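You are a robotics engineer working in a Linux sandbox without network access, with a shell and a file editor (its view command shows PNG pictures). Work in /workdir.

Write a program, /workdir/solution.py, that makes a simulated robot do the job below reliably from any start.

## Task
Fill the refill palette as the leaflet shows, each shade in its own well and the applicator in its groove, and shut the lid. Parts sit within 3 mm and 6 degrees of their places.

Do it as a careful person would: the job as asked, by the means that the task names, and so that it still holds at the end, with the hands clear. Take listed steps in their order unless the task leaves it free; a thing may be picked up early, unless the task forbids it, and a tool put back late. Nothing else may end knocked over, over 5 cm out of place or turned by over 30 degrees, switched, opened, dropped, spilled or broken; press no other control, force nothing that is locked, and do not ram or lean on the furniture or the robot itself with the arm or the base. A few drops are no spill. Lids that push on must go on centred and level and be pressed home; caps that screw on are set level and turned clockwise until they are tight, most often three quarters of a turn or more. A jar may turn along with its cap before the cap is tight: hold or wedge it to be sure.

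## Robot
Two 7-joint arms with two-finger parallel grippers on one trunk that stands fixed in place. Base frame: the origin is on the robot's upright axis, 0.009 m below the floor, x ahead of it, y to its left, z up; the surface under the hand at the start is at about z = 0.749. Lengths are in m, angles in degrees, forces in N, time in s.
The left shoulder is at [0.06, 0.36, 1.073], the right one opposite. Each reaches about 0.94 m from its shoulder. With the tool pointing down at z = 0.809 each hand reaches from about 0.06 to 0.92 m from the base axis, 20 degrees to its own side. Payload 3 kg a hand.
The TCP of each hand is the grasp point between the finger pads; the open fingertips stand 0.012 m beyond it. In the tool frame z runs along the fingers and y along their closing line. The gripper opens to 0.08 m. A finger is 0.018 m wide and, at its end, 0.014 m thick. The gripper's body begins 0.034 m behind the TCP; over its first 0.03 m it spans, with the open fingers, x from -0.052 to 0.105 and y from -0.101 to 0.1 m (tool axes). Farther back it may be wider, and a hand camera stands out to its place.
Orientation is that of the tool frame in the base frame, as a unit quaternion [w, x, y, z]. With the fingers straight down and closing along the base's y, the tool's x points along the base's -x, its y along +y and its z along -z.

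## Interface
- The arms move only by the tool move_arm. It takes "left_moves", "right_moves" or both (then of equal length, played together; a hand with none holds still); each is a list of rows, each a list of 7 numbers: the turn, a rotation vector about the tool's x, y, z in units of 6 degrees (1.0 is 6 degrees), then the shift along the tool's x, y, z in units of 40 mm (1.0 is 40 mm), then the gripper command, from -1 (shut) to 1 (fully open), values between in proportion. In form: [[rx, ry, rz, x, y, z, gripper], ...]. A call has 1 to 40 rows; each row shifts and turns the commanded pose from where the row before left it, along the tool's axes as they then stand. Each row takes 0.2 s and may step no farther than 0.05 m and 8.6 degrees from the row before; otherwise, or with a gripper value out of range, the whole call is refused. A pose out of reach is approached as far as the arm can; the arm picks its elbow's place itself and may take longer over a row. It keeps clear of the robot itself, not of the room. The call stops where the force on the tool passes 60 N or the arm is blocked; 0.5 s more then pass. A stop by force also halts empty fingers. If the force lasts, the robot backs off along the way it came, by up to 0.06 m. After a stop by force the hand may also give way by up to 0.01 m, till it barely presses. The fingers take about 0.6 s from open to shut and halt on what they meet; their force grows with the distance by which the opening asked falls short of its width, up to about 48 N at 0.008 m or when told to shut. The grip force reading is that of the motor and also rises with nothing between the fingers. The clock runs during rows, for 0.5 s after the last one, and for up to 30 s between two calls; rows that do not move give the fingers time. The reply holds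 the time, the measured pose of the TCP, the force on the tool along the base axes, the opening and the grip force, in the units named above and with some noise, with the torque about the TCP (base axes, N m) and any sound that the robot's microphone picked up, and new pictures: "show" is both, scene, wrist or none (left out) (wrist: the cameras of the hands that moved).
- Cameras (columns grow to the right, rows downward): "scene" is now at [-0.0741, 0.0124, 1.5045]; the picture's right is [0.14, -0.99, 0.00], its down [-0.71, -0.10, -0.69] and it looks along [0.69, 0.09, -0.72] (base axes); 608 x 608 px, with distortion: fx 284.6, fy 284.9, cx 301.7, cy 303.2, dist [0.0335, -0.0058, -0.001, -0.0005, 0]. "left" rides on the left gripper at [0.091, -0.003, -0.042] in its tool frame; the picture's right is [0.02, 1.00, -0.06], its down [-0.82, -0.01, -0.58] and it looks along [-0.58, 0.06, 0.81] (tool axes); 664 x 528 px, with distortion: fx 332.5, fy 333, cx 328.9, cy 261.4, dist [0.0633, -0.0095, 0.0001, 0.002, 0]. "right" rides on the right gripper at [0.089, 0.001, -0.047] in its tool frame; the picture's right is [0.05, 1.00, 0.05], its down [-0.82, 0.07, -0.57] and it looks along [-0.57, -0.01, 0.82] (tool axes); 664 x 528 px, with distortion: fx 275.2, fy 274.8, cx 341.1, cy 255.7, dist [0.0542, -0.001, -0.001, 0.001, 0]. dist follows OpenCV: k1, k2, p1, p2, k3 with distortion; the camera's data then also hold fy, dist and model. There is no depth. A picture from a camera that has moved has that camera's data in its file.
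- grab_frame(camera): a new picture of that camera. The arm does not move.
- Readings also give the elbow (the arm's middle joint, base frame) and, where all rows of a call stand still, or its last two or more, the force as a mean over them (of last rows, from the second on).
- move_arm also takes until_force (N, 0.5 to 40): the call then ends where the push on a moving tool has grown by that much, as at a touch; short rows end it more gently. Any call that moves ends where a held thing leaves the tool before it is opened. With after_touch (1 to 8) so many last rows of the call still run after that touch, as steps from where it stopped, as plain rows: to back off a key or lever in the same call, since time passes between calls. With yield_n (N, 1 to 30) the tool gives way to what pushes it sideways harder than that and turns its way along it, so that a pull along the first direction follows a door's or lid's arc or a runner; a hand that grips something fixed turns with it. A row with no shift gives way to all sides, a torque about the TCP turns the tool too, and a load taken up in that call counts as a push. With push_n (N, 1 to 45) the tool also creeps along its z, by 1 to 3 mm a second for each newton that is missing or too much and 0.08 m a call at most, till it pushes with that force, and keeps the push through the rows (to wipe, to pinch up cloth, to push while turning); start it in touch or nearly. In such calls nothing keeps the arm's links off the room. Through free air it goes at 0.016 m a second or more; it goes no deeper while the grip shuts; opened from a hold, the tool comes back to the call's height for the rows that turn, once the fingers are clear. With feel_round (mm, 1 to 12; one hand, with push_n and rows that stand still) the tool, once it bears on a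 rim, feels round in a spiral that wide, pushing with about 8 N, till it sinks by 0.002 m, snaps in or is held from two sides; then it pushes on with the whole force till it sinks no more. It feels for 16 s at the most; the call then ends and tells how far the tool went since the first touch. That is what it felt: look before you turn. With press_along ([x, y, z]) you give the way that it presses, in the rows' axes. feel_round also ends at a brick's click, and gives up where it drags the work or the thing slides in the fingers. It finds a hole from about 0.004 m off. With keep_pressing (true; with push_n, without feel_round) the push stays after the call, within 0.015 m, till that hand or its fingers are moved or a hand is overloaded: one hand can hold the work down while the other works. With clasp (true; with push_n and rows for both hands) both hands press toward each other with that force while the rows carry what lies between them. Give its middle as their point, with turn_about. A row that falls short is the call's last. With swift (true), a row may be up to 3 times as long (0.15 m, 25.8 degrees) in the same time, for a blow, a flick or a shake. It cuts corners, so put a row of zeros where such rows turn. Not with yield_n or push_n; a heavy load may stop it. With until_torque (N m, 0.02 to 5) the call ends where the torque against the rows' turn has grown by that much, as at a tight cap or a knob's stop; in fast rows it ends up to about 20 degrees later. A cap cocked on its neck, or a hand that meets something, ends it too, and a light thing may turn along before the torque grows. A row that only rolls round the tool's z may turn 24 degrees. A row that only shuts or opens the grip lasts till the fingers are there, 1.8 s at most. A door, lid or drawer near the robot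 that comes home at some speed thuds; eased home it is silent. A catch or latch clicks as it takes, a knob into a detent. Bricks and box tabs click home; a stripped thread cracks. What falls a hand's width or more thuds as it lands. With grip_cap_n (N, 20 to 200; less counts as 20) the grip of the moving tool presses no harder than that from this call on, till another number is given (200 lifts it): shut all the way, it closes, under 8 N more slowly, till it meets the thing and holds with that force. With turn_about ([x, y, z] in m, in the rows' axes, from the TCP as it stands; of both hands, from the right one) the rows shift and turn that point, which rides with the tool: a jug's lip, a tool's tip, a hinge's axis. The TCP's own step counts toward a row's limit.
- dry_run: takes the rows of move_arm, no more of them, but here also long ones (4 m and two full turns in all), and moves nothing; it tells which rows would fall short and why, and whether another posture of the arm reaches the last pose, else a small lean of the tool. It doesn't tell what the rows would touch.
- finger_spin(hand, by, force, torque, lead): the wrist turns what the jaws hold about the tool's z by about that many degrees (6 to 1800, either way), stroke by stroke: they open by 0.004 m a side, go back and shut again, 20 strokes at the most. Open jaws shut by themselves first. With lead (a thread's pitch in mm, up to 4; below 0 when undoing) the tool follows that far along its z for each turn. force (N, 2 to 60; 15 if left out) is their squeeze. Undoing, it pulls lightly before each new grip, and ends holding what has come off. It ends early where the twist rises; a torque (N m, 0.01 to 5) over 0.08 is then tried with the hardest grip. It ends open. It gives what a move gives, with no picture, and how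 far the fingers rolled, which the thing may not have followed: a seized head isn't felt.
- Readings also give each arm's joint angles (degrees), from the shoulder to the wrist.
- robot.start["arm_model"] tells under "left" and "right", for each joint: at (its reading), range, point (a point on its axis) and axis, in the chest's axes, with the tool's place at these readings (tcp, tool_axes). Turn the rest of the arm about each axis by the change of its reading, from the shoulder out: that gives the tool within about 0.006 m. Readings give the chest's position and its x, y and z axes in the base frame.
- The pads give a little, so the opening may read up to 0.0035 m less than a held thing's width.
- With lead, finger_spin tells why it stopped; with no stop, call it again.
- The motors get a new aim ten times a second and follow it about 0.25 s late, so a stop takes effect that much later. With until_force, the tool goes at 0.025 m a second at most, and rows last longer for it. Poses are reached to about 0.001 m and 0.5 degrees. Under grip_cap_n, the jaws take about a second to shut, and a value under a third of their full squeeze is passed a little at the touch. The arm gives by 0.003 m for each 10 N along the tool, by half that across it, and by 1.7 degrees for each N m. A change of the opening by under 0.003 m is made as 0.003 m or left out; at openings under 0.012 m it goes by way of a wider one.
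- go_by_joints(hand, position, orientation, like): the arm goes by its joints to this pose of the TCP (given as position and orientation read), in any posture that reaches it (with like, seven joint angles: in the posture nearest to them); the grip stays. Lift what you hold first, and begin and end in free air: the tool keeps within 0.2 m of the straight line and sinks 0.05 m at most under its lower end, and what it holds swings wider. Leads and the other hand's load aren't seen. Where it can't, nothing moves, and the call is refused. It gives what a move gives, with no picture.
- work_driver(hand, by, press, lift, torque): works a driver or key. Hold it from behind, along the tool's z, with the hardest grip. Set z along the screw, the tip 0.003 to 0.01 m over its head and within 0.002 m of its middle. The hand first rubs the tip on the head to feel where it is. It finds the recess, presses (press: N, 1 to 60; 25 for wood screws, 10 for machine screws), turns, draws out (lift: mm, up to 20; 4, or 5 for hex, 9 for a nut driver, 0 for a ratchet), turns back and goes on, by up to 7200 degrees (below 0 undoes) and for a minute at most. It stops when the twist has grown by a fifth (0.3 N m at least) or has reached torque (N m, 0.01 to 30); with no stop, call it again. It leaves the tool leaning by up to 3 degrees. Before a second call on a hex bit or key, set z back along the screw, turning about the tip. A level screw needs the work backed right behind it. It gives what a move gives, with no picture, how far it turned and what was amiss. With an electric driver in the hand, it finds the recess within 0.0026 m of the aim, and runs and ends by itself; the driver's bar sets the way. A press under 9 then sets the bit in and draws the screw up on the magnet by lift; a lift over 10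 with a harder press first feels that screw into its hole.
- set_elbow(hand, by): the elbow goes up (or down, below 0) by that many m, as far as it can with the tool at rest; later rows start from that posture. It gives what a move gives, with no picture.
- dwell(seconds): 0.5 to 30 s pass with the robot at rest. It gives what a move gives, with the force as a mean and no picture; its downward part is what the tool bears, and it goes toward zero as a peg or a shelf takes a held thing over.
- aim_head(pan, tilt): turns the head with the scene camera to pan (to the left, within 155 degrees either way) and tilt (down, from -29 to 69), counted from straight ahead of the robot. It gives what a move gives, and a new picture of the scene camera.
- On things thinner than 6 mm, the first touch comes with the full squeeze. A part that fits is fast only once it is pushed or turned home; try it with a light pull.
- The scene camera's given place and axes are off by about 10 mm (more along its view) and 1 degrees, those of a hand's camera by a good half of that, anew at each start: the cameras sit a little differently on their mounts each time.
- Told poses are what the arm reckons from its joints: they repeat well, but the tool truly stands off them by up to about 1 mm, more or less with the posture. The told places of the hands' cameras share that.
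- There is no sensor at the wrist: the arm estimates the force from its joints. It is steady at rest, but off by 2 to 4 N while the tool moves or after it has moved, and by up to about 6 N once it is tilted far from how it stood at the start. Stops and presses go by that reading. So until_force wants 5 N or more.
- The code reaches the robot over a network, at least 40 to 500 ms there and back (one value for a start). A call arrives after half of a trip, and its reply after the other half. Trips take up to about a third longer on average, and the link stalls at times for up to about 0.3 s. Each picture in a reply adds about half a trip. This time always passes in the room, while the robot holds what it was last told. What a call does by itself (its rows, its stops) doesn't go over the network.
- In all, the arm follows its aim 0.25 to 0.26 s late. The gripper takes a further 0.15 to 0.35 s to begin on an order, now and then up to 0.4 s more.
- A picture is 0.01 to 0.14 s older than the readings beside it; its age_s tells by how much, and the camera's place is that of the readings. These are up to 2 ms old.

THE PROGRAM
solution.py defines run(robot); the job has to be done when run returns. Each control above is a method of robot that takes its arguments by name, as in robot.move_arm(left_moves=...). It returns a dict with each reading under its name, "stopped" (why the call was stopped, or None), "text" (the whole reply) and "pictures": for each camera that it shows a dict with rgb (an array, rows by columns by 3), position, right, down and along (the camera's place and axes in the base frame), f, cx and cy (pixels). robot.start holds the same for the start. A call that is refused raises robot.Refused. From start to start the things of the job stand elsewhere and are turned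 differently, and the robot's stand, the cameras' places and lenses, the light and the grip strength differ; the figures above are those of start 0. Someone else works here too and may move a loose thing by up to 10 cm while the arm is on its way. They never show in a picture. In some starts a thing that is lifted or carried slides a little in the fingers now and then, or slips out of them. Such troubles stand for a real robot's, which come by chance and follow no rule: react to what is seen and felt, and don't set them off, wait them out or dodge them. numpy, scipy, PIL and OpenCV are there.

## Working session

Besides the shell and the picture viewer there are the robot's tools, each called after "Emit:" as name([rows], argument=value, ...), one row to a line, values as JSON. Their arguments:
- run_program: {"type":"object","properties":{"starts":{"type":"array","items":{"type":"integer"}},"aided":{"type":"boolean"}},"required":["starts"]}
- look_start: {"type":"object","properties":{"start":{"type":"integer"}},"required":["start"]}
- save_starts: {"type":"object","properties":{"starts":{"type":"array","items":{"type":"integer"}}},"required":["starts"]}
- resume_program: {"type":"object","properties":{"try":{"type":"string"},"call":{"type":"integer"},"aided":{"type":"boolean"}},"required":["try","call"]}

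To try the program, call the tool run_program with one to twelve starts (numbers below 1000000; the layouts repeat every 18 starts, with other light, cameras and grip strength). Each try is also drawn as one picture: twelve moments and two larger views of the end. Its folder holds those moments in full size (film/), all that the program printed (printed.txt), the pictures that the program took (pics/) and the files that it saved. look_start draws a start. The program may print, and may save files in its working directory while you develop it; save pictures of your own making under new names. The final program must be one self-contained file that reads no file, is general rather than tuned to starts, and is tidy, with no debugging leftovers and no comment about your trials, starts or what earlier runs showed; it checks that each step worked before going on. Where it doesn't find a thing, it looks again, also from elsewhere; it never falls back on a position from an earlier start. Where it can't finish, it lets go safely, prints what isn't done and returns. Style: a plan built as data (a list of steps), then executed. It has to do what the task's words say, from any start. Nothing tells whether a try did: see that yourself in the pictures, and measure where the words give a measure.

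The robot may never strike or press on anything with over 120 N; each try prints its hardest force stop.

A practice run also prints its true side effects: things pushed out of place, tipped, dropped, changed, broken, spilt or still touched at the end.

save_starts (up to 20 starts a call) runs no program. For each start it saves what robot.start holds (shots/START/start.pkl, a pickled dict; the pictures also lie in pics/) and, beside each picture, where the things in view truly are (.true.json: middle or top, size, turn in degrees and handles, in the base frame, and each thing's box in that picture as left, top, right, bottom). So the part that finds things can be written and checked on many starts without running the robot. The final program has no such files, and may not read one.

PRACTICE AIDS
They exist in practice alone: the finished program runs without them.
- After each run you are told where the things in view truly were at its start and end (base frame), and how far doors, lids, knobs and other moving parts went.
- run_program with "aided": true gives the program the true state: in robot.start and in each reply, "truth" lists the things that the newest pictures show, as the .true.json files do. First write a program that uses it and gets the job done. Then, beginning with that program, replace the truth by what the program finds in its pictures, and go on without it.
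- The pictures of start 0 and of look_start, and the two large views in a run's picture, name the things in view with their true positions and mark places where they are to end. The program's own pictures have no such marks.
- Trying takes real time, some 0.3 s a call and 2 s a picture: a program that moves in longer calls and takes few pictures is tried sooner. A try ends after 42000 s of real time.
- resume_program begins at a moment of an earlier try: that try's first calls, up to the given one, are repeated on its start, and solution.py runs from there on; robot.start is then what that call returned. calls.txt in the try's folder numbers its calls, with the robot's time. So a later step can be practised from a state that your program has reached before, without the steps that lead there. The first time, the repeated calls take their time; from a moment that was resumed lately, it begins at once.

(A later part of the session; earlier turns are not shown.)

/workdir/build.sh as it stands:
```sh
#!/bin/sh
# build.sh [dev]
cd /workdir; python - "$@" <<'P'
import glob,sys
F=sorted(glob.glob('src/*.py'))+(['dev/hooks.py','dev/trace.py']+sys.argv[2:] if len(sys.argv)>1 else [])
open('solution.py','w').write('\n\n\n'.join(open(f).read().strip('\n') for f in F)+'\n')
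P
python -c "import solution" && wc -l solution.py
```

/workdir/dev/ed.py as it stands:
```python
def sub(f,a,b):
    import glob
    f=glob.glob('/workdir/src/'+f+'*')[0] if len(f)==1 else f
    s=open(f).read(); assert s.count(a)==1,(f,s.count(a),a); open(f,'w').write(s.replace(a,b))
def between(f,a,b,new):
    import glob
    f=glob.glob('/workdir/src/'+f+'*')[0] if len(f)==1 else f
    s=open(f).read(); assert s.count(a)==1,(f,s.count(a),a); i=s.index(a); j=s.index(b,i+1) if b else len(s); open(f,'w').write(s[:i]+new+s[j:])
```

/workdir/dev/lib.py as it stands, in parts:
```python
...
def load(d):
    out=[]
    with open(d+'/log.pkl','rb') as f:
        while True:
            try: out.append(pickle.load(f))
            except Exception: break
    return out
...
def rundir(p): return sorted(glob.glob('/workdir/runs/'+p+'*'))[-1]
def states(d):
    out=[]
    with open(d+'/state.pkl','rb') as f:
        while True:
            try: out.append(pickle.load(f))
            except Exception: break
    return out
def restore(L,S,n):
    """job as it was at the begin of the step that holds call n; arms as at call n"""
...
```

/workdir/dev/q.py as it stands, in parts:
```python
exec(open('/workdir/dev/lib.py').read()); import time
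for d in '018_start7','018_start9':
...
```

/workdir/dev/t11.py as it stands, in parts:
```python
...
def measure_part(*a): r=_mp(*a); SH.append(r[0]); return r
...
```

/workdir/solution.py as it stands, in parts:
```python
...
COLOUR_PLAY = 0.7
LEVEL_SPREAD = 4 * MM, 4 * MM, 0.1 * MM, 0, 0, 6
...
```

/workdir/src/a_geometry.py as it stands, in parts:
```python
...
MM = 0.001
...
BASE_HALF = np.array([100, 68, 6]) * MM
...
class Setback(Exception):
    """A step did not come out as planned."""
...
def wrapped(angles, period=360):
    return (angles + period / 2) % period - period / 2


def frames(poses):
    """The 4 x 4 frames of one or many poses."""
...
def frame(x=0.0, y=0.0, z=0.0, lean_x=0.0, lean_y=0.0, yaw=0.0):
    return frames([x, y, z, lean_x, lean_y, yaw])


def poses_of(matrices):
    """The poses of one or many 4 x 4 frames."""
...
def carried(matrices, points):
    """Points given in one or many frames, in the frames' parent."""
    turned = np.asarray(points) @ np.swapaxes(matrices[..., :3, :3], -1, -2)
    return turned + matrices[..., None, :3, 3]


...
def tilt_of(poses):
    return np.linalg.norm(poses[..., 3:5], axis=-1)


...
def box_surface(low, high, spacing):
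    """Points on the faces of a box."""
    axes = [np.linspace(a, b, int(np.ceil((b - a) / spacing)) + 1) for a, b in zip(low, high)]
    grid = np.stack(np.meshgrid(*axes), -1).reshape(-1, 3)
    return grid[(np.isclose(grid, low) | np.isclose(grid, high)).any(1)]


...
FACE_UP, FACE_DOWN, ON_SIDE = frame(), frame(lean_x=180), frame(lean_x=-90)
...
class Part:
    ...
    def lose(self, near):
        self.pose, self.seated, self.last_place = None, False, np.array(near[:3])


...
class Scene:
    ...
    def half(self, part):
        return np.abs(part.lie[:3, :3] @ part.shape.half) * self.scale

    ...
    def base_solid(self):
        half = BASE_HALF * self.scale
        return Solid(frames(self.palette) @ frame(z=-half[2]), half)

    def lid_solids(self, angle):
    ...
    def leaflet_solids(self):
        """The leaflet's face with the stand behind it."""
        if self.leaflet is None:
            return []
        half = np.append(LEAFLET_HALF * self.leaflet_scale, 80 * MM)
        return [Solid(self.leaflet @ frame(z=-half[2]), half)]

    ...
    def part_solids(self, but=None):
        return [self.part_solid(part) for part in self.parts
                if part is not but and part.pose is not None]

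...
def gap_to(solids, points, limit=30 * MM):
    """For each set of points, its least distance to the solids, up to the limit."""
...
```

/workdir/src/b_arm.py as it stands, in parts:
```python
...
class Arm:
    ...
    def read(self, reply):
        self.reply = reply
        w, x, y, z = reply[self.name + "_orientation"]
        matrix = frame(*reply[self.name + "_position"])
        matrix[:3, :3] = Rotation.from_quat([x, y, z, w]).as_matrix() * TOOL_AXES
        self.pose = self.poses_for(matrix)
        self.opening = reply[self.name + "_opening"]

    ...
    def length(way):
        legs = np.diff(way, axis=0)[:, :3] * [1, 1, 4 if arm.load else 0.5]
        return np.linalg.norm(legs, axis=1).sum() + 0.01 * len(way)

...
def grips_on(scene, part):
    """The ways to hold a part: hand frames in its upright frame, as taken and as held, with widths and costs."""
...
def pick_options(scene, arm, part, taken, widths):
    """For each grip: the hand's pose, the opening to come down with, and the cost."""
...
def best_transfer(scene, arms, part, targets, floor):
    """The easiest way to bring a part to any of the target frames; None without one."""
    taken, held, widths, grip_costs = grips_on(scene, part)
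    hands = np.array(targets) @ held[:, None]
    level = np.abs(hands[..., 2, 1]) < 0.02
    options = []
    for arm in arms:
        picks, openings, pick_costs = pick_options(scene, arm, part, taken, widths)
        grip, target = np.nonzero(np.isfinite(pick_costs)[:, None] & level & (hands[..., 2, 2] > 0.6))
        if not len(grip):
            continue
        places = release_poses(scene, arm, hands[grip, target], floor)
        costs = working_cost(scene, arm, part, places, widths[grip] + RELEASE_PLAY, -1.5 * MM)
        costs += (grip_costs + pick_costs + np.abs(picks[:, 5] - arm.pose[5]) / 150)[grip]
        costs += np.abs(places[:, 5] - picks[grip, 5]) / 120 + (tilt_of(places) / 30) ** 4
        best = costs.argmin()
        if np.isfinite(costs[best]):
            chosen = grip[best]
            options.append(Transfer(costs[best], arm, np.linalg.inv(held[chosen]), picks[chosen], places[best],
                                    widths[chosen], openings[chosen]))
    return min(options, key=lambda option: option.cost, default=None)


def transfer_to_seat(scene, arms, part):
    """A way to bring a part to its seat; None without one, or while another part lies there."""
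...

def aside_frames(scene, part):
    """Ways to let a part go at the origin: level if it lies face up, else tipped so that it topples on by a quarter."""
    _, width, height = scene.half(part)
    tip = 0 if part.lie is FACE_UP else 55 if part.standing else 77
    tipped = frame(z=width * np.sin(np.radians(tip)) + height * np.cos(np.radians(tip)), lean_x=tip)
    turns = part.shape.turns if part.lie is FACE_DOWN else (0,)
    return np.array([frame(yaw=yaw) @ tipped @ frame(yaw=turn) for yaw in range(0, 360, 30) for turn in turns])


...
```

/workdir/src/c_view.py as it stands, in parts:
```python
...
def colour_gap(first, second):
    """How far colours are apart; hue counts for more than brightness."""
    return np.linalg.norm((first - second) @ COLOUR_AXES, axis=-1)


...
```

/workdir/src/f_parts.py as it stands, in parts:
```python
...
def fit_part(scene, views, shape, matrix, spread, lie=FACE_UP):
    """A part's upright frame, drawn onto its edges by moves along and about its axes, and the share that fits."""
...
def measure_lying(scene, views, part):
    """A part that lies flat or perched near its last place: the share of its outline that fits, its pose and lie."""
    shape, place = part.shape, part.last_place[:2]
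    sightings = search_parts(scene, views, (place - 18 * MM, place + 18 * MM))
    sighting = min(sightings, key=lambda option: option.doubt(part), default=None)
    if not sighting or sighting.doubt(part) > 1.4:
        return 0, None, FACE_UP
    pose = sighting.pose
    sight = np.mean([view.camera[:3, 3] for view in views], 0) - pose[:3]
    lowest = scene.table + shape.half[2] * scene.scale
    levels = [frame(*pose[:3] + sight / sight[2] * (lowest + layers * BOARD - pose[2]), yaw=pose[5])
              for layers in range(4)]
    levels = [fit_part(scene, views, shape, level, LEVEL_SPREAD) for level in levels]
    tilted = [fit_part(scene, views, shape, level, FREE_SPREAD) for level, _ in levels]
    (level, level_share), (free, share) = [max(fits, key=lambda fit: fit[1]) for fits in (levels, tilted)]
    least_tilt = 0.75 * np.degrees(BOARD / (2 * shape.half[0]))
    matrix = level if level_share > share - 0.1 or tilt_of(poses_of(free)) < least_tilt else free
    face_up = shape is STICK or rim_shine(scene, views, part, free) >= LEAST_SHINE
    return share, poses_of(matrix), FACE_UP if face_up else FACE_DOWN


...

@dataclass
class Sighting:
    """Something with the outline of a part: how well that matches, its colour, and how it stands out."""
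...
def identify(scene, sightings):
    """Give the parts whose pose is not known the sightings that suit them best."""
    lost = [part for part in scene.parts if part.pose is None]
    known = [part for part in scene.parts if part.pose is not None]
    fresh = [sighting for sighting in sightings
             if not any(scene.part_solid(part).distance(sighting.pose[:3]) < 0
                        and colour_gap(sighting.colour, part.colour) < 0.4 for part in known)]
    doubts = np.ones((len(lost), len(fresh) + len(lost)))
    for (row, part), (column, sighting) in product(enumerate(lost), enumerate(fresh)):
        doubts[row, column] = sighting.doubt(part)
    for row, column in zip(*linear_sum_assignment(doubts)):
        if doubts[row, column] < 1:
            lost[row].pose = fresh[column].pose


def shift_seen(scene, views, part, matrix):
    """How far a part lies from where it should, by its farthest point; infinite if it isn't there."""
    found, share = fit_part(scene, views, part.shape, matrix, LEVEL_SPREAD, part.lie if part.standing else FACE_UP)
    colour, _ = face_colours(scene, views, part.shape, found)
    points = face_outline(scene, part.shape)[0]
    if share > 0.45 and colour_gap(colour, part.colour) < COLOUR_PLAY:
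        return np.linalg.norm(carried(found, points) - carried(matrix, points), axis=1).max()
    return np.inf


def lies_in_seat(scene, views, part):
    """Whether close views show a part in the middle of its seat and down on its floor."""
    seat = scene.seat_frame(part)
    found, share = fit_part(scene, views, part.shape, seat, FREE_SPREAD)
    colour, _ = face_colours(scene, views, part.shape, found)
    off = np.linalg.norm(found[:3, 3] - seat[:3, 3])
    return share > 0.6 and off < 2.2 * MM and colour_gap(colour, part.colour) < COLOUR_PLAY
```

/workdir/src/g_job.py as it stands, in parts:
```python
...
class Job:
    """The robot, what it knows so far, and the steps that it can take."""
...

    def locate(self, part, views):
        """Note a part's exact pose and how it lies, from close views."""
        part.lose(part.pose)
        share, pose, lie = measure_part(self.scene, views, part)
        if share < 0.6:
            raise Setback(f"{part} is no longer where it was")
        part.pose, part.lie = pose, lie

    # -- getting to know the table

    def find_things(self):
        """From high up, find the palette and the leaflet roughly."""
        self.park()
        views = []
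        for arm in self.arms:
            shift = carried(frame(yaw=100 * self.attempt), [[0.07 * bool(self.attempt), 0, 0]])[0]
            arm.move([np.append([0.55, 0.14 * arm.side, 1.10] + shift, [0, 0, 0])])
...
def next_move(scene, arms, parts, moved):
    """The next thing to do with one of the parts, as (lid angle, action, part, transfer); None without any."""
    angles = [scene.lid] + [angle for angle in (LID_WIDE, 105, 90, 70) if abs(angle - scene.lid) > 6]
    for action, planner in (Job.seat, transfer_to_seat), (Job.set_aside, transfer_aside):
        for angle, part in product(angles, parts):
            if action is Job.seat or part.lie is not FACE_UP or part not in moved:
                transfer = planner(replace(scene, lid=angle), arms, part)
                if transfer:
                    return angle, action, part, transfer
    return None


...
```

```bash
cd /workdir && cat > dev/e1.py <<'EOF'
exec(open('/workdir/dev/ed.py').read())
sub('f','''    matrix = level if level_share > share - 0.1 or tilt_of(poses_of(free)) < least_tilt else free
''','''    perched = level_share <= share - 0.1 and tilt_of(poses_of(free)) > least_tilt
    matrix = free if perched else fit_part(scene, views, shape, level, LEVEL_SPREAD)[0]
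''')
sub('f','''            lost[row].pose = fresh[column].pose
''','''            lost[row].pose, lost[row].lie = fresh[column].pose, FACE_UP
''')
sub('f','if share > 0.45 and colour_gap(colour, part.colour) < COLOUR_PLAY:','if share > 0.45 and (part.standing or colour_gap(colour, part.colour) < COLOUR_PLAY):')
sub('f','return share > 0.6 and off','return share > 0.7 and off')
between('g','    def locate(','    # -- getting','''    def locate(self, part, views):
        """Note a part's exact pose and how it lies, from close views; a standing pan keeps facing as it did."""
        expected = part.pose
        part.lose(expected)
        share, pose, lie = measure_part(self.scene, views, part)
        if share < 0.6:
            raise Setback(f"{part} is no longer where it was")
        if part.standing and lie is part.lie and abs(wrapped(pose[5] - expected[5])) > 140:
            pose[5] += 180
        part.pose, part.lie = pose, lie

''')
sub('b','(hands[..., 2, 2] > 0.6)','(hands[..., 2, 2] > 0.52)')
between('b','def aside_frames(','@dataclass\nclass Swing','''def aside_frames(scene, part, tip):
    """Ways to let a part go at the origin, tipped by an angle about its length."""
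    _, width, height = scene.half(part)
    tipped = frame(z=width * np.sin(np.radians(tip)) + height * np.cos(np.radians(tip)), lean_x=tip)
    turns = part.shape.turns if part.lie is FACE_DOWN else (0,)
    return np.array([frame(yaw=yaw) @ tipped @ frame(yaw=turn) for yaw in range(0, 360, 30) for turn in turns])


def spare_spots(scene, arms, part):
    """Places with room for a part: first where parts have lain, then beside the palette; nearer ones first."""
    rim = box_surface((-1, -1, 0), (1, 1, 1), 1)
    rim = rim[(rim[:, 2] == 0) & rim.any(1)] * (BASE_HALF * scene.scale + 55 * MM)
    beside = carried(frames(scene.palette), rim) * [1, 1, 0] + [0, 0, scene.table]
    solids = scene.lid_solids(None) + scene.leaflet_solids() + scene.part_solids(but=part) + [scene.base_solid()]
    column = np.outer(np.arange(12) * 0.01, [0, 0, 1])
    room = min(scene.half(part)[0] + 25 * MM, 50 * MM)

    def roomy(spots):
        spots = [spot for spot in spots if gap_to(solids, spot + column, 2 * room) > room]
        return sorted(spots, key=lambda spot: max(np.linalg.norm(spot - arm.shoulder) for arm in arms))

    return roomy(scene.free_spots)[:4] + roomy(beside)


def transfer_aside(scene, arms, part):
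    """A way to lay a part on a spare spot, if it can so that one that isn't face up topples on by a quarter."""
    tips = (0,) if part.lie is FACE_UP else (55,) if part.standing else (77, 0)
    for tip, spot in product(tips, spare_spots(scene, arms, part)):
        transfer = best_transfer(scene, arms, part, frame(*spot) @ aside_frames(scene, part, tip), spot[2])
        if transfer:
            return transfer
    return None


def note_laid_aside(part, transfer):
    """Note where and how a part comes to lie when it is let go at the end of a transfer."""
    part.pose = poses_of(frames(transfer.place) @ transfer.held)
    if tilt_of(part.pose) > 45:
        part.pose[5] = np.degrees(np.arctan2(part.pose[4], part.pose[3]))
        part.lie = FACE_UP if part.standing else ON_SIDE
    part.pose[3:5] = 0


''')
sub('g','if action is Job.seat or part.lie is not FACE_UP or part not in moved:','if action is Job.seat or moved.count(part) < (1 if part.lie is FACE_UP else 3):')
EOF
python dev/e1.py && python dev/t11.py 015 016 018 019 | tail -32; cat dev/trace.py | head -60
```

```text
015_start2 134 eyeshadow 2 [ -0.1  -0.4 -10.    0.    0. ] (0, False, '', 0.9)
015_start2 153 eyeshadow 2 [  0.5  -1.2 -10.1   0.    0. ] (0, False, '', 0.96)
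015_start2 169 eyeshadow 2 [  0.2  -0.6 -10.5   0.    0. ] (0, False, '', 0.88)
016_start0 271 eyeshadow 5 [-0.4  0.7  0.8  0.  10.4] (0, True, '', 0.88)
016_start0 544 applicator [0.3 0.6 1.9 0.5 0. ] (0, True, '', 0.98)
018_start7 602 applicator [  0.4   0.5  -1.9 -41.7 -93. ] (93, True, '', 0.89)
018_start9 280 eyeshadow 4 [  0.3  -0.   -0.6   0.  -90. ] (90, True, 'standing', 0.97)
018_start9 290 eyeshadow 4 [ -0.5   0.6  -0.1   0.  -90. ] (90, True, 'standing', 0.96)
018_start9 577 applicator [ 0.5 -0.4 -2.2 -0.3 -7. ] (7, True, '', 0.86)
019_start10 91 eyeshadow 6 [ -0.3   0.4   1.1   0.  -90. ] (90, False, 'standing', 0.92)
019_start10 110 eyeshadow 6 [  -0.7   -0.8    0.9    0.  -180. ] (180, False, 'down', 0.92)
019_start10 142 eyeshadow 4 [  0.5   0.5   0.7   0.  -90. ] (90, False, 'standing', 0.95)
019_start10 160 eyeshadow 4 [  0.3   0.8   1.2   0.  -90. ] (90, False, 'standing', 0.83)
019_start10 176 eyeshadow 4 [  1.2  -0.2   0.3   0.  -90. ] (90, False, 'standing', 0.92)
019_start10 194 eyeshadow 4 [   0.5   -0.     1.3    0.  -180. ] (180, False, 'down', 0.99)
019_start10 222 eyeshadow 2 [  1.1   0.2   1.6   0.  -90. ] (90, False, 'standing', 0.95)
019_start10 270 eyeshadow 7 [  1.   -0.6   0.5   0.  -90. ] (90, False, 'standing', 0.85)
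019_start10 287 eyeshadow 7 [   1.3   -0.6    1.     0.  -180. ] (180, False, 'down', 0.8)
019_start10 318 oblong refill 1 [-0.  -0.1  1.9  0.1  0. ] (0, False, '', 0.96)
019_start10 421 oblong refill 2 [  1.6  -0.3   1.2   0.2 -90. ] (90, False, 'standing', 0.96)
019_start10 438 oblong refill 2 [   1.9    0.     1.6    0.6 -180. ] (180, False, 'down', 1.0)
019_start6 96 eyeshadow 5 [  0.2   0.9   0.9   0.  -90. ] (90, False, 'standing', 0.91)
019_start6 136 eyeshadow 2 [  0.2   0.5   0.6   0.  -90. ] (90, False, 'standing', 0.95)
019_start6 184 eyeshadow 4 [  0.3   0.1  -0.1   0.  -90. ] (90, False, 'standing', 0.97)
019_start6 203 eyeshadow 4 [   1.    -0.3    0.3    0.  -180. ] (180, False, 'down', 0.9)
019_start6 233 eyeshadow 3 [  0.6   0.1  -0.4   0.  -90. ] (90, False, 'standing', 0.97)
019_start6 252 eyeshadow 3 [   1.4   -0.6    0.5    0.  -180. ] (180, False, 'down', 0.92)
019_start6 285 oblong refill 1 [ -0.1   0.6   0.1   0.3 -90. ] (90, False, 'standing', 0.86)
019_start6 304 oblong refill 1 [   0.3   -0.1    1.     0.2 -180. ] (180, False, 'down', 0.99)
019_start6 341 oblong refill 3 [ -0.8   0.6   2.   -0.  -90. ] (90, False, 'standing', 0.9)
019_start6 360 oblong refill 3 [  -0.     0.6    1.8    0.3 -180. ] (180, False, 'down', 0.93)
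238 rms [ 0.73  0.57  1.82  2.72 40.46] share [0.8485 0.9    0.96  ]
# ---- dev tracing
_TF=[]; _S={}
def say(*a,flag=False):
    if not _TF: _TF.append(open('trace.txt','w'))
    print('!' if flag else ' ',_S['R'].n,*[np.array2string(x,precision=1,suppress_small=True) if isinstance(x,np.ndarray) else '%.2f'%x if isinstance(x,(float,np.floating)) else x for x in a],file=_TF[0],flush=True)
def _wrap(name,f):
    o=globals()[name]
    def g(*a,**k):
        r=o(*a,**k)
        try: f(r,*a)
        except Exception as e: say('hook',name,repr(e),flag=True)
        return r
    globals()[name]=g
_K=np.array([1e3,1e3,1e3,1,1,1])
def _now(): return _S['R'].last
def _perr(pose,shape):
    T=[x for x in _now() if (x['name']=='eyeshadow refill' if shape is ROUND else x['name']=='applicator' if shape is STICK else x['name'].endswith(' refill') and x['name'][0]!='e')]
    if not T: return np.zeros(5)
    x=min(T,key=lambda x:np.linalg.norm(x['centre']-pose[:3]))
    return np.r_[(pose[:3]-x['centre'])*1e3,0 if shape is ROUND else wrapped(pose[5]-x['yaw']-90*(shape is STICK),180),tilt_of(pose)-x['tilt']]
def _palerr(sc):
    T=thing(_now(),'refill palette')
    return np.r_[(sc.palette[:2]-T[0]['centre'][:2])*1e3,(sc.palette[2]-T[0]['foot_top_z'][1])*1e3,wrapped(sc.palette[5]-T[0]['yaw'])] if T else np.zeros(4)
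def _liderr(a):
    T=thing(_now(),'refill palette lid'); return a-T[0]['now'] if T and a is not None else 0.
def _big(e,lim): return bool((np.abs(e)>lim).any())
_wrap('trace',lambda r,*a:_S.update(share=r[1],val=r[0]))
_wrap('face_colours',lambda r,*a:_S.update(col=r[0]))
_wrap('track_palette',lambda r,sc,v:say('track',r,_S['share'],_palerr(sc),flag=not r or _big(_palerr(sc),2.5)))
_wrap('calibrate',lambda r,sc,a,s:say('calib',r,len(s),_palerr(sc),sc.scale,flag=r<.8))
_wrap('lid_angle',lambda r,*a:say('lid',r,_liderr(r),flag=r is None or abs(_liderr(r))>2.1))
_wrap('trace_leaflet',lambda r,*a:say('leaflet',_S['share']))
def _lie(l): return 'up' if l is FACE_UP else 'down' if l is FACE_DOWN else 'side' if l is ON_SIDE else 'end'
_wrap('rim_shine',lambda r,*a:_S.setdefault('shine',[]).append(r))
_wrap('measure_part',lambda r,sc,v,p:say('nomeasure',flag=True) if r[1] is None else say('measure',raised(r[1],-sc.table)*_K,r[0],_lie(r[2]),*_S.pop('shine',[]),_perr(r[1],p.shape),flag=r[0]<.7 or r[2] is not FACE_UP or _big(_perr(r[1],p.shape),[2.5,2.5,2,4,6])))
_wrap('shift_seen',lambda r,sc,v,p,m:say('shift',p,r*1e3,_S['share'],colour_gap(_S['col'],p.colour),flag=r>2.5e-3))
#_wrap('fit_held',lambda r,sc,v,sh,hand,*a:say('held',_S['val'][:2]*1e3,r[1],_perr(poses_of(hand@r[0]),sh),flag=r[1]<.45 or _big(_perr(poses_of(hand@r[0]),sh),[2,2,2.5,4,6])))
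_wrap('lies_in_seat',lambda r,sc,v,p:say('inseat',r,_S['share'],_S['val']*_K,'true',-_perr(poses_of(sc.seat_frame(p)),p.shape),flag=not r or _big(_perr(poses_of(sc.seat_frame(p)),p.shape),[3,3,2,4,3])))
def dump_state(job,step):
    sc=job.scene
    return dict(n=job.robot.n,step=str(step),job={k:v for k,v in vars(job).items() if isinstance(v,(bool,int))},
      scene=sc and {k:v for k,v in vars(sc).items() if k!='parts'},parts=sc and [{k:v for k,v in vars(p).items() if k!='shape'} for p in sc.parts],
      arms=[{k:getattr(a,k) for k in('mount','white','aperture','camera','body')} for a in job.arms])
_attempt=attempt
def attempt(job,step):
    job.robot.tag=str(step); say('STEP',step,'cpu',int(_time.process_time()))
    if 'f' not in _S: _S['f']=open('state.pkl','wb')
    _pk.dump(dump_state(job,step),_S['f']); _S['f'].flush()
    r=_attempt(job,step)
    if not r: say('FAILED',step,flag=True)
    return r
_take=Job.take
def _t(s,p,pl):
    t=_take(s,p,pl); say('took',t.arm,t.cost,t.pick[3:],(t.arm.opening-t.width)*1e3); return t
Job.take=_t
_move=Arm.move
def _m(s,w,speed=FAST,feel=None):
    r=_move(s,w,speed,feel)
    if r: say('touch',_S['R'].tag,(s.pose-w[-1])[:3]*1e3,flag=_S['R'].tag[:2]=='se' and s.pose[2]-w[-1][2]>.0045)
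    return r
```

```bash
cd /workdir && ./build.sh dev
```

```text
1881 solution.py
```

Emit:
run_program(starts=[29,30,31,32,35,21], aided=true)

```text
start 29: the program ran to its end; ended at 916 s after 484 calls; force stops 0; side effects: none; picture: runs/020_start29/film.png
truly, at the start (base frame, m): refill palette middle [0.593, 0.057, 0.744], turned -93.0 degrees; eyeshadow refill middle [0.649, 0.254, 0.75], turned 24.0 degrees; eyeshadow refill middle [0.509, 0.324, 0.75], turned -127.0 degrees; eyeshadow refill middle [0.702, 0.318, 0.75], turned 48.0 degrees; eyeshadow refill middle [0.511, -0.189, 0.75], turned -86.0 degrees; eyeshadow refill middle [0.756, -0.072, 0.744], turned 24.0 degrees; eyeshadow refill middle [0.613, -0.173, 0.75], turned -49.0 degrees; eyeshadow refill middle [0.669, 0.208, 0.75], turned -102.0 degrees; eyeshadow refill middle [0.524, -0.132, 0.75], turned -121.0 degrees; bronzer refill middle [0.578, 0.211, 0.75], turned 36.0 degrees; blush refill middle [0.682, -0.13, 0.75], turned 131.0 degrees; highlighter refill middle [0.65, 0.303, 0.75], turned -22.0 degrees; applicator middle [0.691, -0.227, 0.749], turned 143.0 degrees; shade board middle [0.635, -0.172, 0.74], turned -91.0 degrees; refill palette lid middle [0.733, 0.05, 0.791], turned to 140.0 degrees (shut 0.0, open 140.0); shade board middle [0.614, 0.265, 0.74], turned -85.0 degrees
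truly, at the end (base frame, m): refill palette middle [0.587, 0.056, 0.744], turned -92.0 degrees; eyeshadow refill middle [0.635, 0.131, 0.75], turned 52.0 degrees; eyeshadow refill middle [0.633, 0.087, 0.75], turned -128.0 degrees; eyeshadow refill middle [0.631, 0.042, 0.75], turned 51.0 degrees; eyeshadow refill middle [0.63, -0.003, 0.75], turned -88.0 degrees; eyeshadow refill middle [0.59, 0.133, 0.75], turned 22.0 degrees; eyeshadow refill middle [0.589, 0.088, 0.75], turned -39.0 degrees; eyeshadow refill middle [0.587, 0.043, 0.75], turned -104.0 degrees; eyeshadow refill middle [0.585, -0.001, 0.75], turned -123.0 degrees; bronzer refill middle [0.545, 0.128, 0.75], turned 88.0 degrees; blush refill middle [0.542, 0.068, 0.75], turned -92.0 degrees; highlighter refill middle [0.54, 0.008, 0.75], turned 88.0 degrees; applicator middle [0.582, -0.033, 0.749], turned 88.0 degrees
truly, parts that move: refill palette lid turns from 0 (shut) to 140 (open) degrees: 140 at the start, -0 to 140 on the way, -0 at the end
The palette is filled and its lid is shut.

start 30: the program ran to its end; ended at 503 s after 265 calls; force stops 0; side effects: none; picture: runs/020_start30/film.png
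truly, at the start (base frame, m): refill palette middle [0.652, -0.039, 0.739], turned -92.0 degrees; eyeshadow refill middle [0.706, -0.176, 0.744], turned 103.0 degrees; eyeshadow refill middle [0.551, 0.227, 0.739], turned 143.0 degrees; eyeshadow refill middle [0.669, 0.262, 0.744], turned -126.0 degrees; eyeshadow refill middle [0.878, -0.113, 0.739], turned -13.0 degrees; eyeshadow refill middle [0.869, -0.195, 0.744], turned -146.0 degrees; eyeshadow refill middle [0.817, 0.182, 0.744], turned -8.0 degrees; eyeshadow refill middle [0.643, 0.117, 0.739], turned -47.0 degrees; eyeshadow refill middle [0.83, -0.251, 0.744], turned -44.0 degrees; bronzer refill middle [0.803, 0.252, 0.744], turned -58.0 degrees; blush refill middle [0.769, -0.166, 0.744], turned -136.0 degrees; highlighter refill middle [0.71, 0.196, 0.744], turned -6.0 degrees; applicator middle [0.766, -0.249, 0.744], turned -159.0 degrees; shade board middle [0.711, 0.207, 0.735], turned -91.0 degrees; refill palette lid middle [0.784, -0.043, 0.783], turned to 140.0 degrees (shut 0.0, open 140.0); shade board middle [0.775, -0.227, 0.735], turned -80.0 degrees
truly, at the end (base frame, m): refill palette middle [0.652, -0.038, 0.739], turned -92.0 degrees; eyeshadow refill middle [0.697, 0.032, 0.745], turned 101.0 degrees; eyeshadow refill middle [0.696, -0.01, 0.745], turned 139.0 degrees; eyeshadow refill middle [0.694, -0.052, 0.745], turned -126.0 degrees; eyeshadow refill middle [0.878, -0.113, 0.739], turned -13.0 degrees; eyeshadow refill middle [0.655, 0.034, 0.745], turned -148.0 degrees; eyeshadow refill middle [0.654, -0.008, 0.745], turned -10.0 degrees; eyeshadow refill middle [0.652, -0.051, 0.745], turned -50.0 degrees; eyeshadow refill middle [0.65, -0.093, 0.745], turned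 -47.0 degrees; bronzer refill middle [0.803, 0.252, 0.744], turned -58.0 degrees; blush refill middle [0.769, -0.166, 0.744], turned -136.0 degrees; highlighter refill middle [0.71, 0.196, 0.744], turned -6.0 degrees; applicator middle [0.766, -0.249, 0.744], turned -159.0 degrees
truly, parts that move: refill palette lid turns from 0 (shut) to 140 (open) degrees: 140 at the start, 140 to 140 on the way, 140 at the end
seat eyeshadow 4: there is no room to take it
seat eyeshadow 4: there is no room to take it
seat eyeshadow 4: there is no room to take it
seat eyeshadow 4: there is no room to take it
seat eyeshadow 4: there is no room to take it
seat eyeshadow 4: there is no room to take it
seat eyeshadow 4: there is no room to take it
seat eyeshadow 4: there is no room to take it
Not done: the lid is not shut; not seated: eyeshadow 4, oblong refill 1, oblong refill 2, oblong refill 3, applicator.

start 31: the program ran to its end; ended at 696 s after 295 calls; force stops 0; side effects: none; picture: runs/020_start31/film.png
truly, at the start (base frame, m): refill palette middle [0.669, 0.025, 0.742], turned -87.0 degrees; eyeshadow refill middle [0.573, -0.125, 0.742], turned 96.0 degrees; eyeshadow refill middle [0.612, 0.319, 0.742], turned 176.0 degrees; eyeshadow refill middle [0.814, 0.15, 0.742], turned -103.0 degrees; eyeshadow refill middle [0.79, 0.259, 0.747], turned -63.0 degrees; eyeshadow refill middle [0.749, 0.296, 0.747], turned -177.0 degrees; eyeshadow refill middle [0.836, -0.165, 0.747], turned -43.0 degrees; eyeshadow refill middle [0.708, -0.114, 0.747], turned 82.0 degrees; eyeshadow refill middle [0.803, -0.1, 0.747], turned -105.0 degrees; highlighter refill middle [0.645, -0.125, 0.747], turned 47.0 degrees; blush refill middle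 [0.621, 0.185, 0.747], turned 44.0 degrees; bronzer refill middle [0.69, 0.254, 0.747], turned -48.0 degrees; applicator middle [0.616, -0.216, 0.747], turned 136.0 degrees; shade board middle [0.712, 0.247, 0.739], turned -84.0 degrees; refill palette lid middle [0.796, 0.031, 0.785], turned to 140.0 degrees (shut 0.0, open 140.0); shade board middle [0.726, -0.16, 0.739], turned -89.0 degrees
truly, at the end (base frame, m): refill palette middle [0.67, 0.026, 0.742], turned -87.0 degrees; eyeshadow refill middle [0.708, 0.098, 0.747], turned 99.0 degrees; eyeshadow refill middle [0.709, 0.057, 0.747], turned -115.0 degrees; eyeshadow refill middle [0.805, 0.096, 0.742], turned -93.0 degrees; eyeshadow refill middle [0.714, -0.024, 0.747], turned -60.0 degrees; eyeshadow refill middle [0.667, 0.096, 0.747], turned -173.0 degrees; eyeshadow refill middle [0.669, 0.055, 0.747], turned -40.0 degrees; eyeshadow refill middle [0.671, 0.015, 0.747], turned 86.0 degrees; eyeshadow refill middle [0.673, -0.026, 0.747], turned -111.0 degrees; highlighter refill middle [0.645, -0.125, 0.747], turned 47.0 degrees; blush refill middle [0.621, 0.185, 0.747], turned 44.0 degrees; bronzer refill middle [0.691, 0.254, 0.747], turned -48.0 degrees; applicator middle [0.616, -0.216, 0.747], turned 136.0 degrees
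truly, parts that move: refill palette lid turns from 0 (shut) to 140 (open) degrees: 140 at the start, 140 to 140 on the way, 140 at the end
seat eyeshadow 3: it is no longer where it was
seat eyeshadow 3: there is no room to take it
seat eyeshadow 3: there is no room to take it
seat eyeshadow 3: there is no room to take it
seat eyeshadow 3: there is no room to take it
seat eyeshadow 3: there is no room to take it
seat eyeshadow 3: there is no room to take it
seat eyeshadow 3: there is no room to take it
Not done: the lid is not shut; not seated: eyeshadow 3, oblong refill 1, oblong refill 2, oblong refill 3, applicator.

start 32: the program ran to its end; ended at 893 s after 478 calls; force stops 0; side effects: none; picture: runs/020_start32/film.png
truly, at the start (base frame, m): refill palette middle [0.68, -0.085, 0.75], turned -67.0 degrees; eyeshadow refill middle [0.728, 0.218, 0.756], turned 105.0 degrees; eyeshadow refill middle [0.846, -0.191, 0.756], turned -114.0 degrees; eyeshadow refill middle [0.732, -0.281, 0.756], turned 81.0 degrees; eyeshadow refill middle [0.616, -0.214, 0.75], turned 146.0 degrees; eyeshadow refill middle [0.554, 0.119, 0.756], turned -7.0 degrees; eyeshadow refill middle [0.796, 0.115, 0.75], turned 7.0 degrees; eyeshadow refill middle [0.658, -0.286, 0.756], turned 50.0 degrees; eyeshadow refill middle [0.634, 0.062, 0.756], turned 119.0 degrees; bronzer refill middle [0.766, 0.249, 0.756], turned -96.0 degrees; blush refill middle [0.72, 0.11, 0.756], turned -156.0 degrees; highlighter refill middle [0.766, -0.231, 0.756], turned -154.0 degrees; applicator middle [0.825, -0.273, 0.755], turned 109.0 degrees; shade board middle [0.675, 0.146, 0.747], turned -59.0 degrees; shade board middle [0.75, -0.274, 0.747], turned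 -64.0 degrees; refill palette lid middle [0.804, -0.031, 0.796], turned to 140.0 degrees (shut 0.0, open 140.0)
truly, at the end (base frame, m): refill palette middle [0.678, -0.085, 0.75], turned -67.0 degrees; eyeshadow refill middle [0.688, 0.001, 0.756], turned 98.0 degrees; eyeshadow refill middle [0.706, -0.039, 0.756], turned -91.0 degrees; eyeshadow refill middle [0.723, -0.079, 0.756], turned 73.0 degrees; eyeshadow refill middle [0.74, -0.119, 0.756], turned 137.0 degrees; eyeshadow refill middle [0.649, -0.016, 0.756], turned 0.0 degrees; eyeshadow refill middle [0.666, -0.056, 0.756], turned -2.0 degrees; eyeshadow refill middle [0.683, -0.096, 0.756], turned 42.0 degrees; eyeshadow refill middle [0.7, -0.136, 0.756], turned 127.0 degrees; bronzer refill middle [0.611, -0.04, 0.756], turned -67.0 degrees; blush refill middle [0.634, -0.093, 0.756], turned 113.0 degrees; highlighter refill middle [0.657, -0.146, 0.756], turned 113.0 degrees; applicator middle [0.711, -0.164, 0.755], turned 113.0 degrees
truly, parts that move: refill palette lid turns from 0 (shut) to 140 (open) degrees: 140 at the start, -0 to 140 on the way, -0 at the end
The palette is filled and its lid is shut.

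start 35: the program ran to its end; ended at 821 s after 493 calls; force stops 0; side effects: none; picture: runs/020_start35/film.png
truly, at the start (base frame, m): refill palette middle [0.658, 0.126, 0.747], turned -93.0 degrees; eyeshadow refill middle [0.746, -0.142, 0.753], turned -64.0 degrees; eyeshadow refill middle [0.53, 0.435, 0.747], turned 71.0 degrees; eyeshadow refill middle [0.719, 0.403, 0.753], turned 138.0 degrees; eyeshadow refill middle [0.645, -0.167, 0.753], turned -145.0 degrees; eyeshadow refill middle [0.55, 0.314, 0.753], turned 127.0 degrees; eyeshadow refill middle [0.574, -0.024, 0.747], turned 104.0 degrees; eyeshadow refill middle [0.762, 0.337, 0.753], turned -84.0 degrees; eyeshadow refill middle [0.825, -0.089, 0.753], turned 69.0 degrees; highlighter refill middle [0.779, 0.288, 0.753], turned 112.0 degrees; blush refill middle [0.651, 0.275, 0.753], turned 44.0 degrees; bronzer refill middle [0.704, -0.055, 0.753], turned 170.0 degrees; applicator middle [0.807, -0.153, 0.752], turned -157.0 degrees; shade board middle [0.713, -0.105, 0.744], turned -95.0 degrees; shade board middle [0.659, 0.334, 0.744], turned -85.0 degrees; refill palette lid middle [0.792, 0.12, 0.793], turned to 140.0 degrees (shut 0.0, open 140.0)
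truly, at the end (base frame, m): refill palette middle [0.648, 0.097, 0.747], turned -84.0 degrees; eyeshadow refill middle [0.683, 0.175, 0.754], turned -70.0 degrees; eyeshadow refill middle [0.687, 0.132, 0.754], turned 63.0 degrees; eyeshadow refill middle [0.692, 0.089, 0.754], turned 128.0 degrees; eyeshadow refill middle [0.696, 0.047, 0.754], turned -138.0 degrees; eyeshadow refill middle [0.64, 0.171, 0.754], turned 139.0 degrees; eyeshadow refill middle [0.645, 0.128, 0.754], turned 110.0 degrees; eyeshadow refill middle [0.65, 0.085, 0.754], turned -77.0 degrees; eyeshadow refill middle [0.654, 0.043, 0.754], turned 77.0 degrees; highlighter refill middle [0.598, 0.159, 0.754], turned 96.0 degrees; blush refill middle [0.604, 0.102, 0.754], turned 96.0 degrees; bronzer refill middle [0.61, 0.045, 0.754], turned 96.0 degrees; applicator middle [0.656, 0.012, 0.753], turned 96.0 degrees
truly, parts that move: refill palette lid turns from 0 (shut) to 140 (open) degrees: 140 at the start, -0 to 140 on the way, -0 at the end
calibrate hand left: the palette is no longer where it was
The palette is filled and its lid is shut.

start 21: the program ran to its end; ended at 977 s after 573 calls; force stops 0; side effects: none; picture: runs/020_start21/film.png
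truly, at the start (base frame, m): refill palette middle [0.679, 0.056, 0.754], turned -101.0 degrees; eyeshadow refill middle [0.531, -0.13, 0.754], turned 161.0 degrees; eyeshadow refill middle [0.601, -0.247, 0.761], turned 166.0 degrees; eyeshadow refill middle [0.772, 0.227, 0.761], turned 50.0 degrees; eyeshadow refill middle [0.848, 0.254, 0.761], turned 104.0 degrees; eyeshadow refill middle [0.683, 0.199, 0.754], turned 117.0 degrees; eyeshadow refill middle [0.786, -0.124, 0.754], turned 138.0 degrees; eyeshadow refill middle [0.57, -0.056, 0.754], turned -80.0 degrees; eyeshadow refill middle [0.662, 0.347, 0.761], turned -35.0 degrees; highlighter refill middle [0.707, -0.109, 0.754], turned -9.0 degrees; blush refill middle [0.739, 0.267, 0.761], turned 87.0 degrees; bronzer refill middle [0.604, 0.202, 0.754], turned -89.0 degrees; applicator middle [0.726, -0.215, 0.76], turned -117.0 degrees; shade board middle [0.674, -0.198, 0.752], turned -96.0 degrees; shade board middle [0.752, 0.277, 0.752], turned -107.0 degrees; refill palette lid middle [0.801, 0.033, 0.796], turned to 140.0 degrees (shut 0.0, open 140.0)
truly, at the end (base frame, m): refill palette middle [0.679, 0.054, 0.754], turned -101.0 degrees; eyeshadow refill middle [0.73, 0.113, 0.76], turned 164.0 degrees; eyeshadow refill middle [0.722, 0.074, 0.76], turned 155.0 degrees; eyeshadow refill middle [0.715, 0.036, 0.76], turned 37.0 degrees; eyeshadow refill middle [0.708, -0.004, 0.76], turned 113.0 degrees; eyeshadow refill middle [0.691, 0.121, 0.76], turned 122.0 degrees; eyeshadow refill middle [0.684, 0.082, 0.76], turned 142.0 degrees; eyeshadow refill middle [0.676, 0.043, 0.76], turned -89.0 degrees; eyeshadow refill middle [0.669, 0.004, 0.76], turned -51.0 degrees; highlighter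 refill middle [0.651, 0.122, 0.76], turned 79.0 degrees; blush refill middle [0.641, 0.07, 0.76], turned 79.0 degrees; bronzer refill middle [0.631, 0.018, 0.76], turned -101.0 degrees; applicator middle [0.663, -0.024, 0.759], turned -101.0 degrees
truly, parts that move: refill palette lid turns from 0 (shut) to 140 (open) degrees: 140 at the start, -0 to 140 on the way, -0 at the end
seat eyeshadow 6: the fingers met something on their way down
seat eyeshadow 6: the fingers met something on their way down
seat eyeshadow 6: the fingers met something on their way down
seat eyeshadow 6: the fingers met something on their way down
seat eyeshadow 6: the fingers met something on their way down
The palette is filled and its lid is shut.
```

```bash
cd /workdir; N=10 python dev/sum.py 020 | cut -c1-150; grep -n "STEP" runs/020_start30/trace.txt | sed -n '5,18p' | cut -c1-80; sed -n 1,112p src/b_arm.py
```

```text
== 020_start21 574 calls 12 parts, bad [] click
   211 touch seat eyeshadow 6 [0.4 0.7 6.5]
   211 FAILED seat eyeshadow 6
   231 touch seat eyeshadow 6 [0.9 0. 7.1]
   231 FAILED seat eyeshadow 6
   248 touch seat eyeshadow 6 [ 1.2 -0.3 6.9]
   248 FAILED seat eyeshadow 6
   263 touch seat eyeshadow 6 [ 1.4 -0.4 6.2]
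   263 FAILED seat eyeshadow 6
   281 touch seat eyeshadow 6 [ 0.2 -0.3 7.3]
   281 FAILED seat eyeshadow 6
   ... 13
== 020_start29 485 calls 12 parts, bad [] click
   268 moved refill palette [-4.  1.  0.] in swing lid 90
   274 track True 0.62 [ 6.2 -1. 0.4 -0.2]
   274 lid 87.50 -6.80
   335 touch seat oblong refill 3 [-0.1 0.6 6.1]
== 020_start30 266 calls 12 parts, bad 5 NO CLICK
   262 FAILED seat eyeshadow 4
   262 FAILED seat eyeshadow 4
   262 FAILED seat eyeshadow 4
   262 FAILED seat eyeshadow 4
   262 FAILED seat eyeshadow 4
   262 FAILED seat eyeshadow 4
   262 FAILED seat eyeshadow 4
   262 FAILED seat eyeshadow 4
== 020_start31 296 calls 12 parts, bad 5 NO CLICK
   89 part 2 went [ 0.  0. 35.] tilt 0 in seat eyeshadow 2
   90 part 2 went [  1.   0. -36.] tilt 0 in seat eyeshadow 2
   167 part 3 went [ -9. -54.   0.] tilt 0 in seat eyeshadow 3
   169 shift eyeshadow 3 inf 0.05 0.69
   169 FAILED seat eyeshadow 3
   293 FAILED seat eyeshadow 3
   293 FAILED seat eyeshadow 3
   293 FAILED seat eyeshadow 3
   293 FAILED seat eyeshadow 3
   293 FAILED seat eyeshadow 3
   ... 12
== 020_start32 479 calls 12 parts, bad [] click
   203 track True 0.88 [-1.1 -2.8 0.7 0.2]
== 020_start35 494 calls 12 parts, bad [] click
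   23 moved refill palette [ -6. -30.   7.] in calibrate hand left
   25 FAILED calibrate hand left
19:  44 STEP find parts cpu 16
20:  62 STEP seat eyeshadow 3 cpu 41
27:  94 STEP seat eyeshadow 2 cpu 46
34:  119 STEP seat eyeshadow 6 cpu 52
41:  149 STEP seat eyeshadow 7 cpu 57
49:  176 STEP seat eyeshadow 1 cpu 63
56:  206 STEP seat eyeshadow 5 cpu 69
63:  235 STEP seat eyeshadow 8 cpu 73
70:  262 STEP seat eyeshadow 4 cpu 78
72:  262 STEP let go cpu 78
73:  262 STEP seat eyeshadow 4 cpu 84
75:  262 STEP let go cpu 84
76:  262 STEP seat eyeshadow 4 cpu 89
78:  262 STEP let go cpu 90
# ---------------------------------------------------------------- arms

TOOL_AXES = np.array([-1.0, 1.0, -1.0])
UPPER_ARM, FOREARM, FOREARM_KINK = 0.3266, 0.3928, 12.1
WRIST_HEIGHT, WRIST_OFFSET = 0.207, 0.088
LONGEST_SPAN = 0.706
ROLL_PLAY = 145
ROW_TIME = 0.2
FAST, STEADY, SLOW, FEELING = 0.22, 0.12, 0.05, 0.01
LIGHT_TOUCH = 6
LIGHT_GRIP = 20
# The gripper's body and the wrist, in mm: two corners of each box and the spacing of its points.
HAND_BOXES = [((-23, -104, 33), (23, 104, 135), 10), ((-34, -50, 75), (34, 50, 115), 12),
              ((23, -18, 45), (55, 18, 88), 9), ((-80, -10, 70), (-34, 10, 106), 12),
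              ((0, -84, 112), (84, 0, 160), 17), ((-54, -54, 112), (54, 54, 300), 27)]


class Arm:
    """One arm: its reach, the room its hand takes, and its moves."""

    def __init__(self, robot, name):
        self.robot, self.name = robot, name
        self.side = 1 if name == "left" else -1
        self.shoulder = np.add(robot.start["chest position"], [0.06, 0.36 * self.side, 0])
        self.rest = np.array([0.38, 0.54 * self.side, 1.08, 0, 0, 0])
        self.mount = np.zeros(6)
        self.white = None
        self.load = None
        self.load_frame = None
        self.picked_at = None
        self.read(robot.start)
        self.aperture = min(self.opening, FULL_OPENING)
        self.camera = np.linalg.inv(frames(self.pose)) @ camera_frame(robot.start["pictures"][name])
        x, y, _ = self.camera[:3, 3] / MM
        camera = [((x - 28, y - 18, 56), (x + 14, y + 18, 90), 9), ((x - 16, y - 18, 44), (x + 6, y + 18, 56), 9)]
        self.body = np.vstack([box_surface(*box) for box in HAND_BOXES + camera]) * MM

    def __str__(self):
        return self.name

    def bearing(self, point):
        return np.degrees(np.arctan2(point[1] - self.shoulder[1], point[0] - self.shoulder[0]))

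    def read(self, reply):
        self.reply = reply
        w, x, y, z = reply[self.name + "_orientation"]
        matrix = frame(*reply[self.name + "_position"])
        matrix[:3, :3] = Rotation.from_quat([x, y, z, w]).as_matrix() * TOOL_AXES
        self.pose = self.poses_for(matrix)
        self.opening = reply[self.name + "_opening"]

    def posture(self, poses):
        """With the elbow up: the wrist's place from the shoulder, its bend and its roll."""
        matrices = frames(poses * [1, 1, 1, 1, 1, 0])
        up = matrices[..., :3, 2]
        wrist = flange = poses[..., :3] + WRIST_HEIGHT * up - self.shoulder
        for _ in range(4):
            span = np.linalg.norm(wrist, axis=-1, keepdims=True)
            out = wrist / span
            cosine = (span ** 2 + FOREARM ** 2 - UPPER_ARM ** 2) / (2 * span * FOREARM)
            dip = np.arccos(np.clip(cosine, -1, 1)) + np.radians(FOREARM_KINK)
            forearm = out * np.cos(dip) + unit(out * out[..., 2:] - [0, 0, 1]) * np.sin(dip)
            along = (forearm * up).sum(-1, keepdims=True)
            in_plane = unit(np.cross(np.cross([0, 0, 1], out), up))
            lack = np.maximum(0.5 - (forearm * in_plane).sum(-1, keepdims=True), 0)
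            ahead = unit(forearm - along * up + lack * in_plane)
            wrist = flange - WRIST_OFFSET * ahead
        bend = np.degrees(np.arctan2((forearm * ahead).sum(-1), -along[..., 0]))
        heading = np.arctan2((ahead * matrices[..., :3, 1]).sum(-1), (ahead * matrices[..., :3, 0]).sum(-1))
        return wrist, bend, poses[..., 5] - np.degrees(heading) + 45 * self.side

    def poses_for(self, matrices):
        """The poses of hand frames, each yaw wound into the wrist's range."""
        poses = poses_of(matrices)
        roll = self.posture(poses)[2]
        poses[..., 5] += wrapped(roll) - roll
        return poses

    def strain(self, poses):
        """How awkward the poses are; infinite where they are out of reach."""
        wrist, bend, roll = self.posture(poses)
        span = np.linalg.norm(wrist, axis=-1)
        cost = (np.maximum(span - 0.67, 0) / 0.025) ** 2 + (roll / 130) ** 4 + np.maximum(15 - bend, 0) / 12
        apart = np.linalg.norm(poses[..., :2] - self.rest[:2] * [1, -1], axis=-1) > 0.24
        return np.where(apart & (span < LONGEST_SPAN) & (bend > -15) & (np.abs(roll) < ROLL_PLAY), cost, np.inf)

    @staticmethod
    def finger_pieces(opening):
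        """Points on the tips and the shanks of both fingers."""
        width, inner = FINGER_HALF_WIDTH, opening / 2
        tip = box_surface((-width, inner, -FINGERTIP), (width, inner + FINGER_THICKNESS, 10 * MM), 4 * MM)
        shank = box_surface((-width - 2 * MM, inner, 10 * MM), (width + 2 * MM, inner + 19 * MM, 36 * MM), 9 * MM)
        shank[:, 1] += (shank[:, 2] - 10 * MM) * 0.35
        return [tip, shank, tip * [1, -1, 1], shank * [1, -1, 1]]

    def fingers(self, opening):
        return np.vstack(self.finger_pieces(opening))

    def bulk(self, poses):
        """Points on the gripper's body, its camera and the wrist, at each of the poses."""
        wrist = self.posture(poses)[0] + self.shoulder
        ball = unit(box_surface((-1, -1, -1), (1, 1, 1), 0.5)) * 75 * MM
        return np.concatenate([carried(frames(poses), self.body), wrist[..., None, :] + ball], -2)

    def hull(self, poses, opening):
        """Points on the whole hand at each of the poses."""
        return np.concatenate([carried(frames(poses), self.fingers(opening)), self.bulk(poses)], -2)

    def row(self, turn=(0, 0, 0), shift=(0, 0, 0)):
        """A row of move_arm from a turn and a shift in the hand's frame."""
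        grip = np.clip(2 * self.aperture / FULL_OPENING - 1, -1, 1)
        return np.concatenate([TOOL_AXES * turn / 6, TOOL_AXES * shift / 0.04, [grip]]).tolist()
```

```bash
cd /workdir && cat > dev/x1.py <<'EOF'
exec(open('/workdir/dev/lib.py').read())
import time
for run,n in ('020_start30',263),('020_start31',294):
    d=rundir(run); L=load(d); S=states(d); job=restore(L,S,n); sc=job.scene
    p=[p for p in sc.parts if not p.seated][0]
    print(run,p,p.pose.round(3),'pal',sc.palette.round(3),'leaflet',poses_of(sc.leaflet).round(3),'scale',sc.scale,len(sc.free_spots))
    for a in 137,105,90,70,50,30,10:
        s=replace(sc,lid=a); t=time.time()
        taken,held,w,c=grips_on(s,p); r=[np.round(np.min(pick_options(s,arm,p,taken,w)[2]+c),1) for arm in job.arms]
        s2=replace(s,leaflet=None); r2=[np.round(np.min(pick_options(s2,arm,p,taken,w)[2]+c),1) for arm in job.arms]
        a1=transfer_to_seat(s,job.arms,p); a2=transfer_aside(s,job.arms,p)
        print(a,r,r2,a1 and round(a1.cost,1),a2 and round(a2.cost,1),len(spare_spots(s,job.arms,p)),round(time.time()-t,1))
    del L
EOF
python dev/x1.py; ls runs/020_start31/film | tail -3
```

```text
020_start30 eyeshadow 4 [ 0.878 -0.113  0.738  0.     0.     0.   ] pal [  0.652  -0.038   0.744   0.      0.    267.988] leaflet [  0.99    0.029   0.865  13.12  -58.282 -77.314] scale 1.0099395000117752 7
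137 [np.float64(inf), np.float64(inf)] [np.float64(inf), np.float64(inf)] None None 10 1.7
105 [np.float64(inf), np.float64(inf)] [np.float64(inf), np.float64(inf)] None None 10 1.6
90 [np.float64(inf), np.float64(inf)] [np.float64(inf), np.float64(inf)] None None 10 1.5
70 [np.float64(inf), np.float64(inf)] [np.float64(inf), np.float64(inf)] None None 10 1.5
50 [np.float64(inf), np.float64(9.6)] [np.float64(inf), np.float64(9.6)] None 12.2 10 0.8
30 [np.float64(inf), np.float64(8.5)] [np.float64(inf), np.float64(8.5)] None 11.8 10 0.7
10 [np.float64(inf), np.float64(8.5)] [np.float64(inf), np.float64(8.5)] None 12.0 10 0.7
020_start31 eyeshadow 3 [0.805 0.097 0.741 0.    0.    0.   ] pal [  0.671   0.026   0.746   0.      0.    273.39 ] leaflet [  0.965   0.101   0.868   0.106 -59.924 -89.899] scale 0.9747843967495606 7
137 [np.float64(inf), np.float64(inf)] [np.float64(inf), np.float64(inf)] None None 9 8.2
105 [np.float64(inf), np.float64(inf)] [np.float64(inf), np.float64(inf)] None None 9 8.8
90 [np.float64(inf), np.float64(inf)] [np.float64(inf), np.float64(inf)] None None 9 8.0
70 [np.float64(inf), np.float64(inf)] [np.float64(inf), np.float64(inf)] None None 9 7.9
50 [np.float64(1.5), np.float64(inf)] [np.float64(1.5), np.float64(inf)] None 2.7 9 3.1
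30 [np.float64(1.5), np.float64(inf)] [np.float64(1.5), np.float64(inf)] None 2.7 9 3.3
10 [np.float64(1.0), np.float64(inf)] [np.float64(1.0), np.float64(inf)] None 1.5 9 2.8
09_480s.png
10_604s.png
11_696s.png
```

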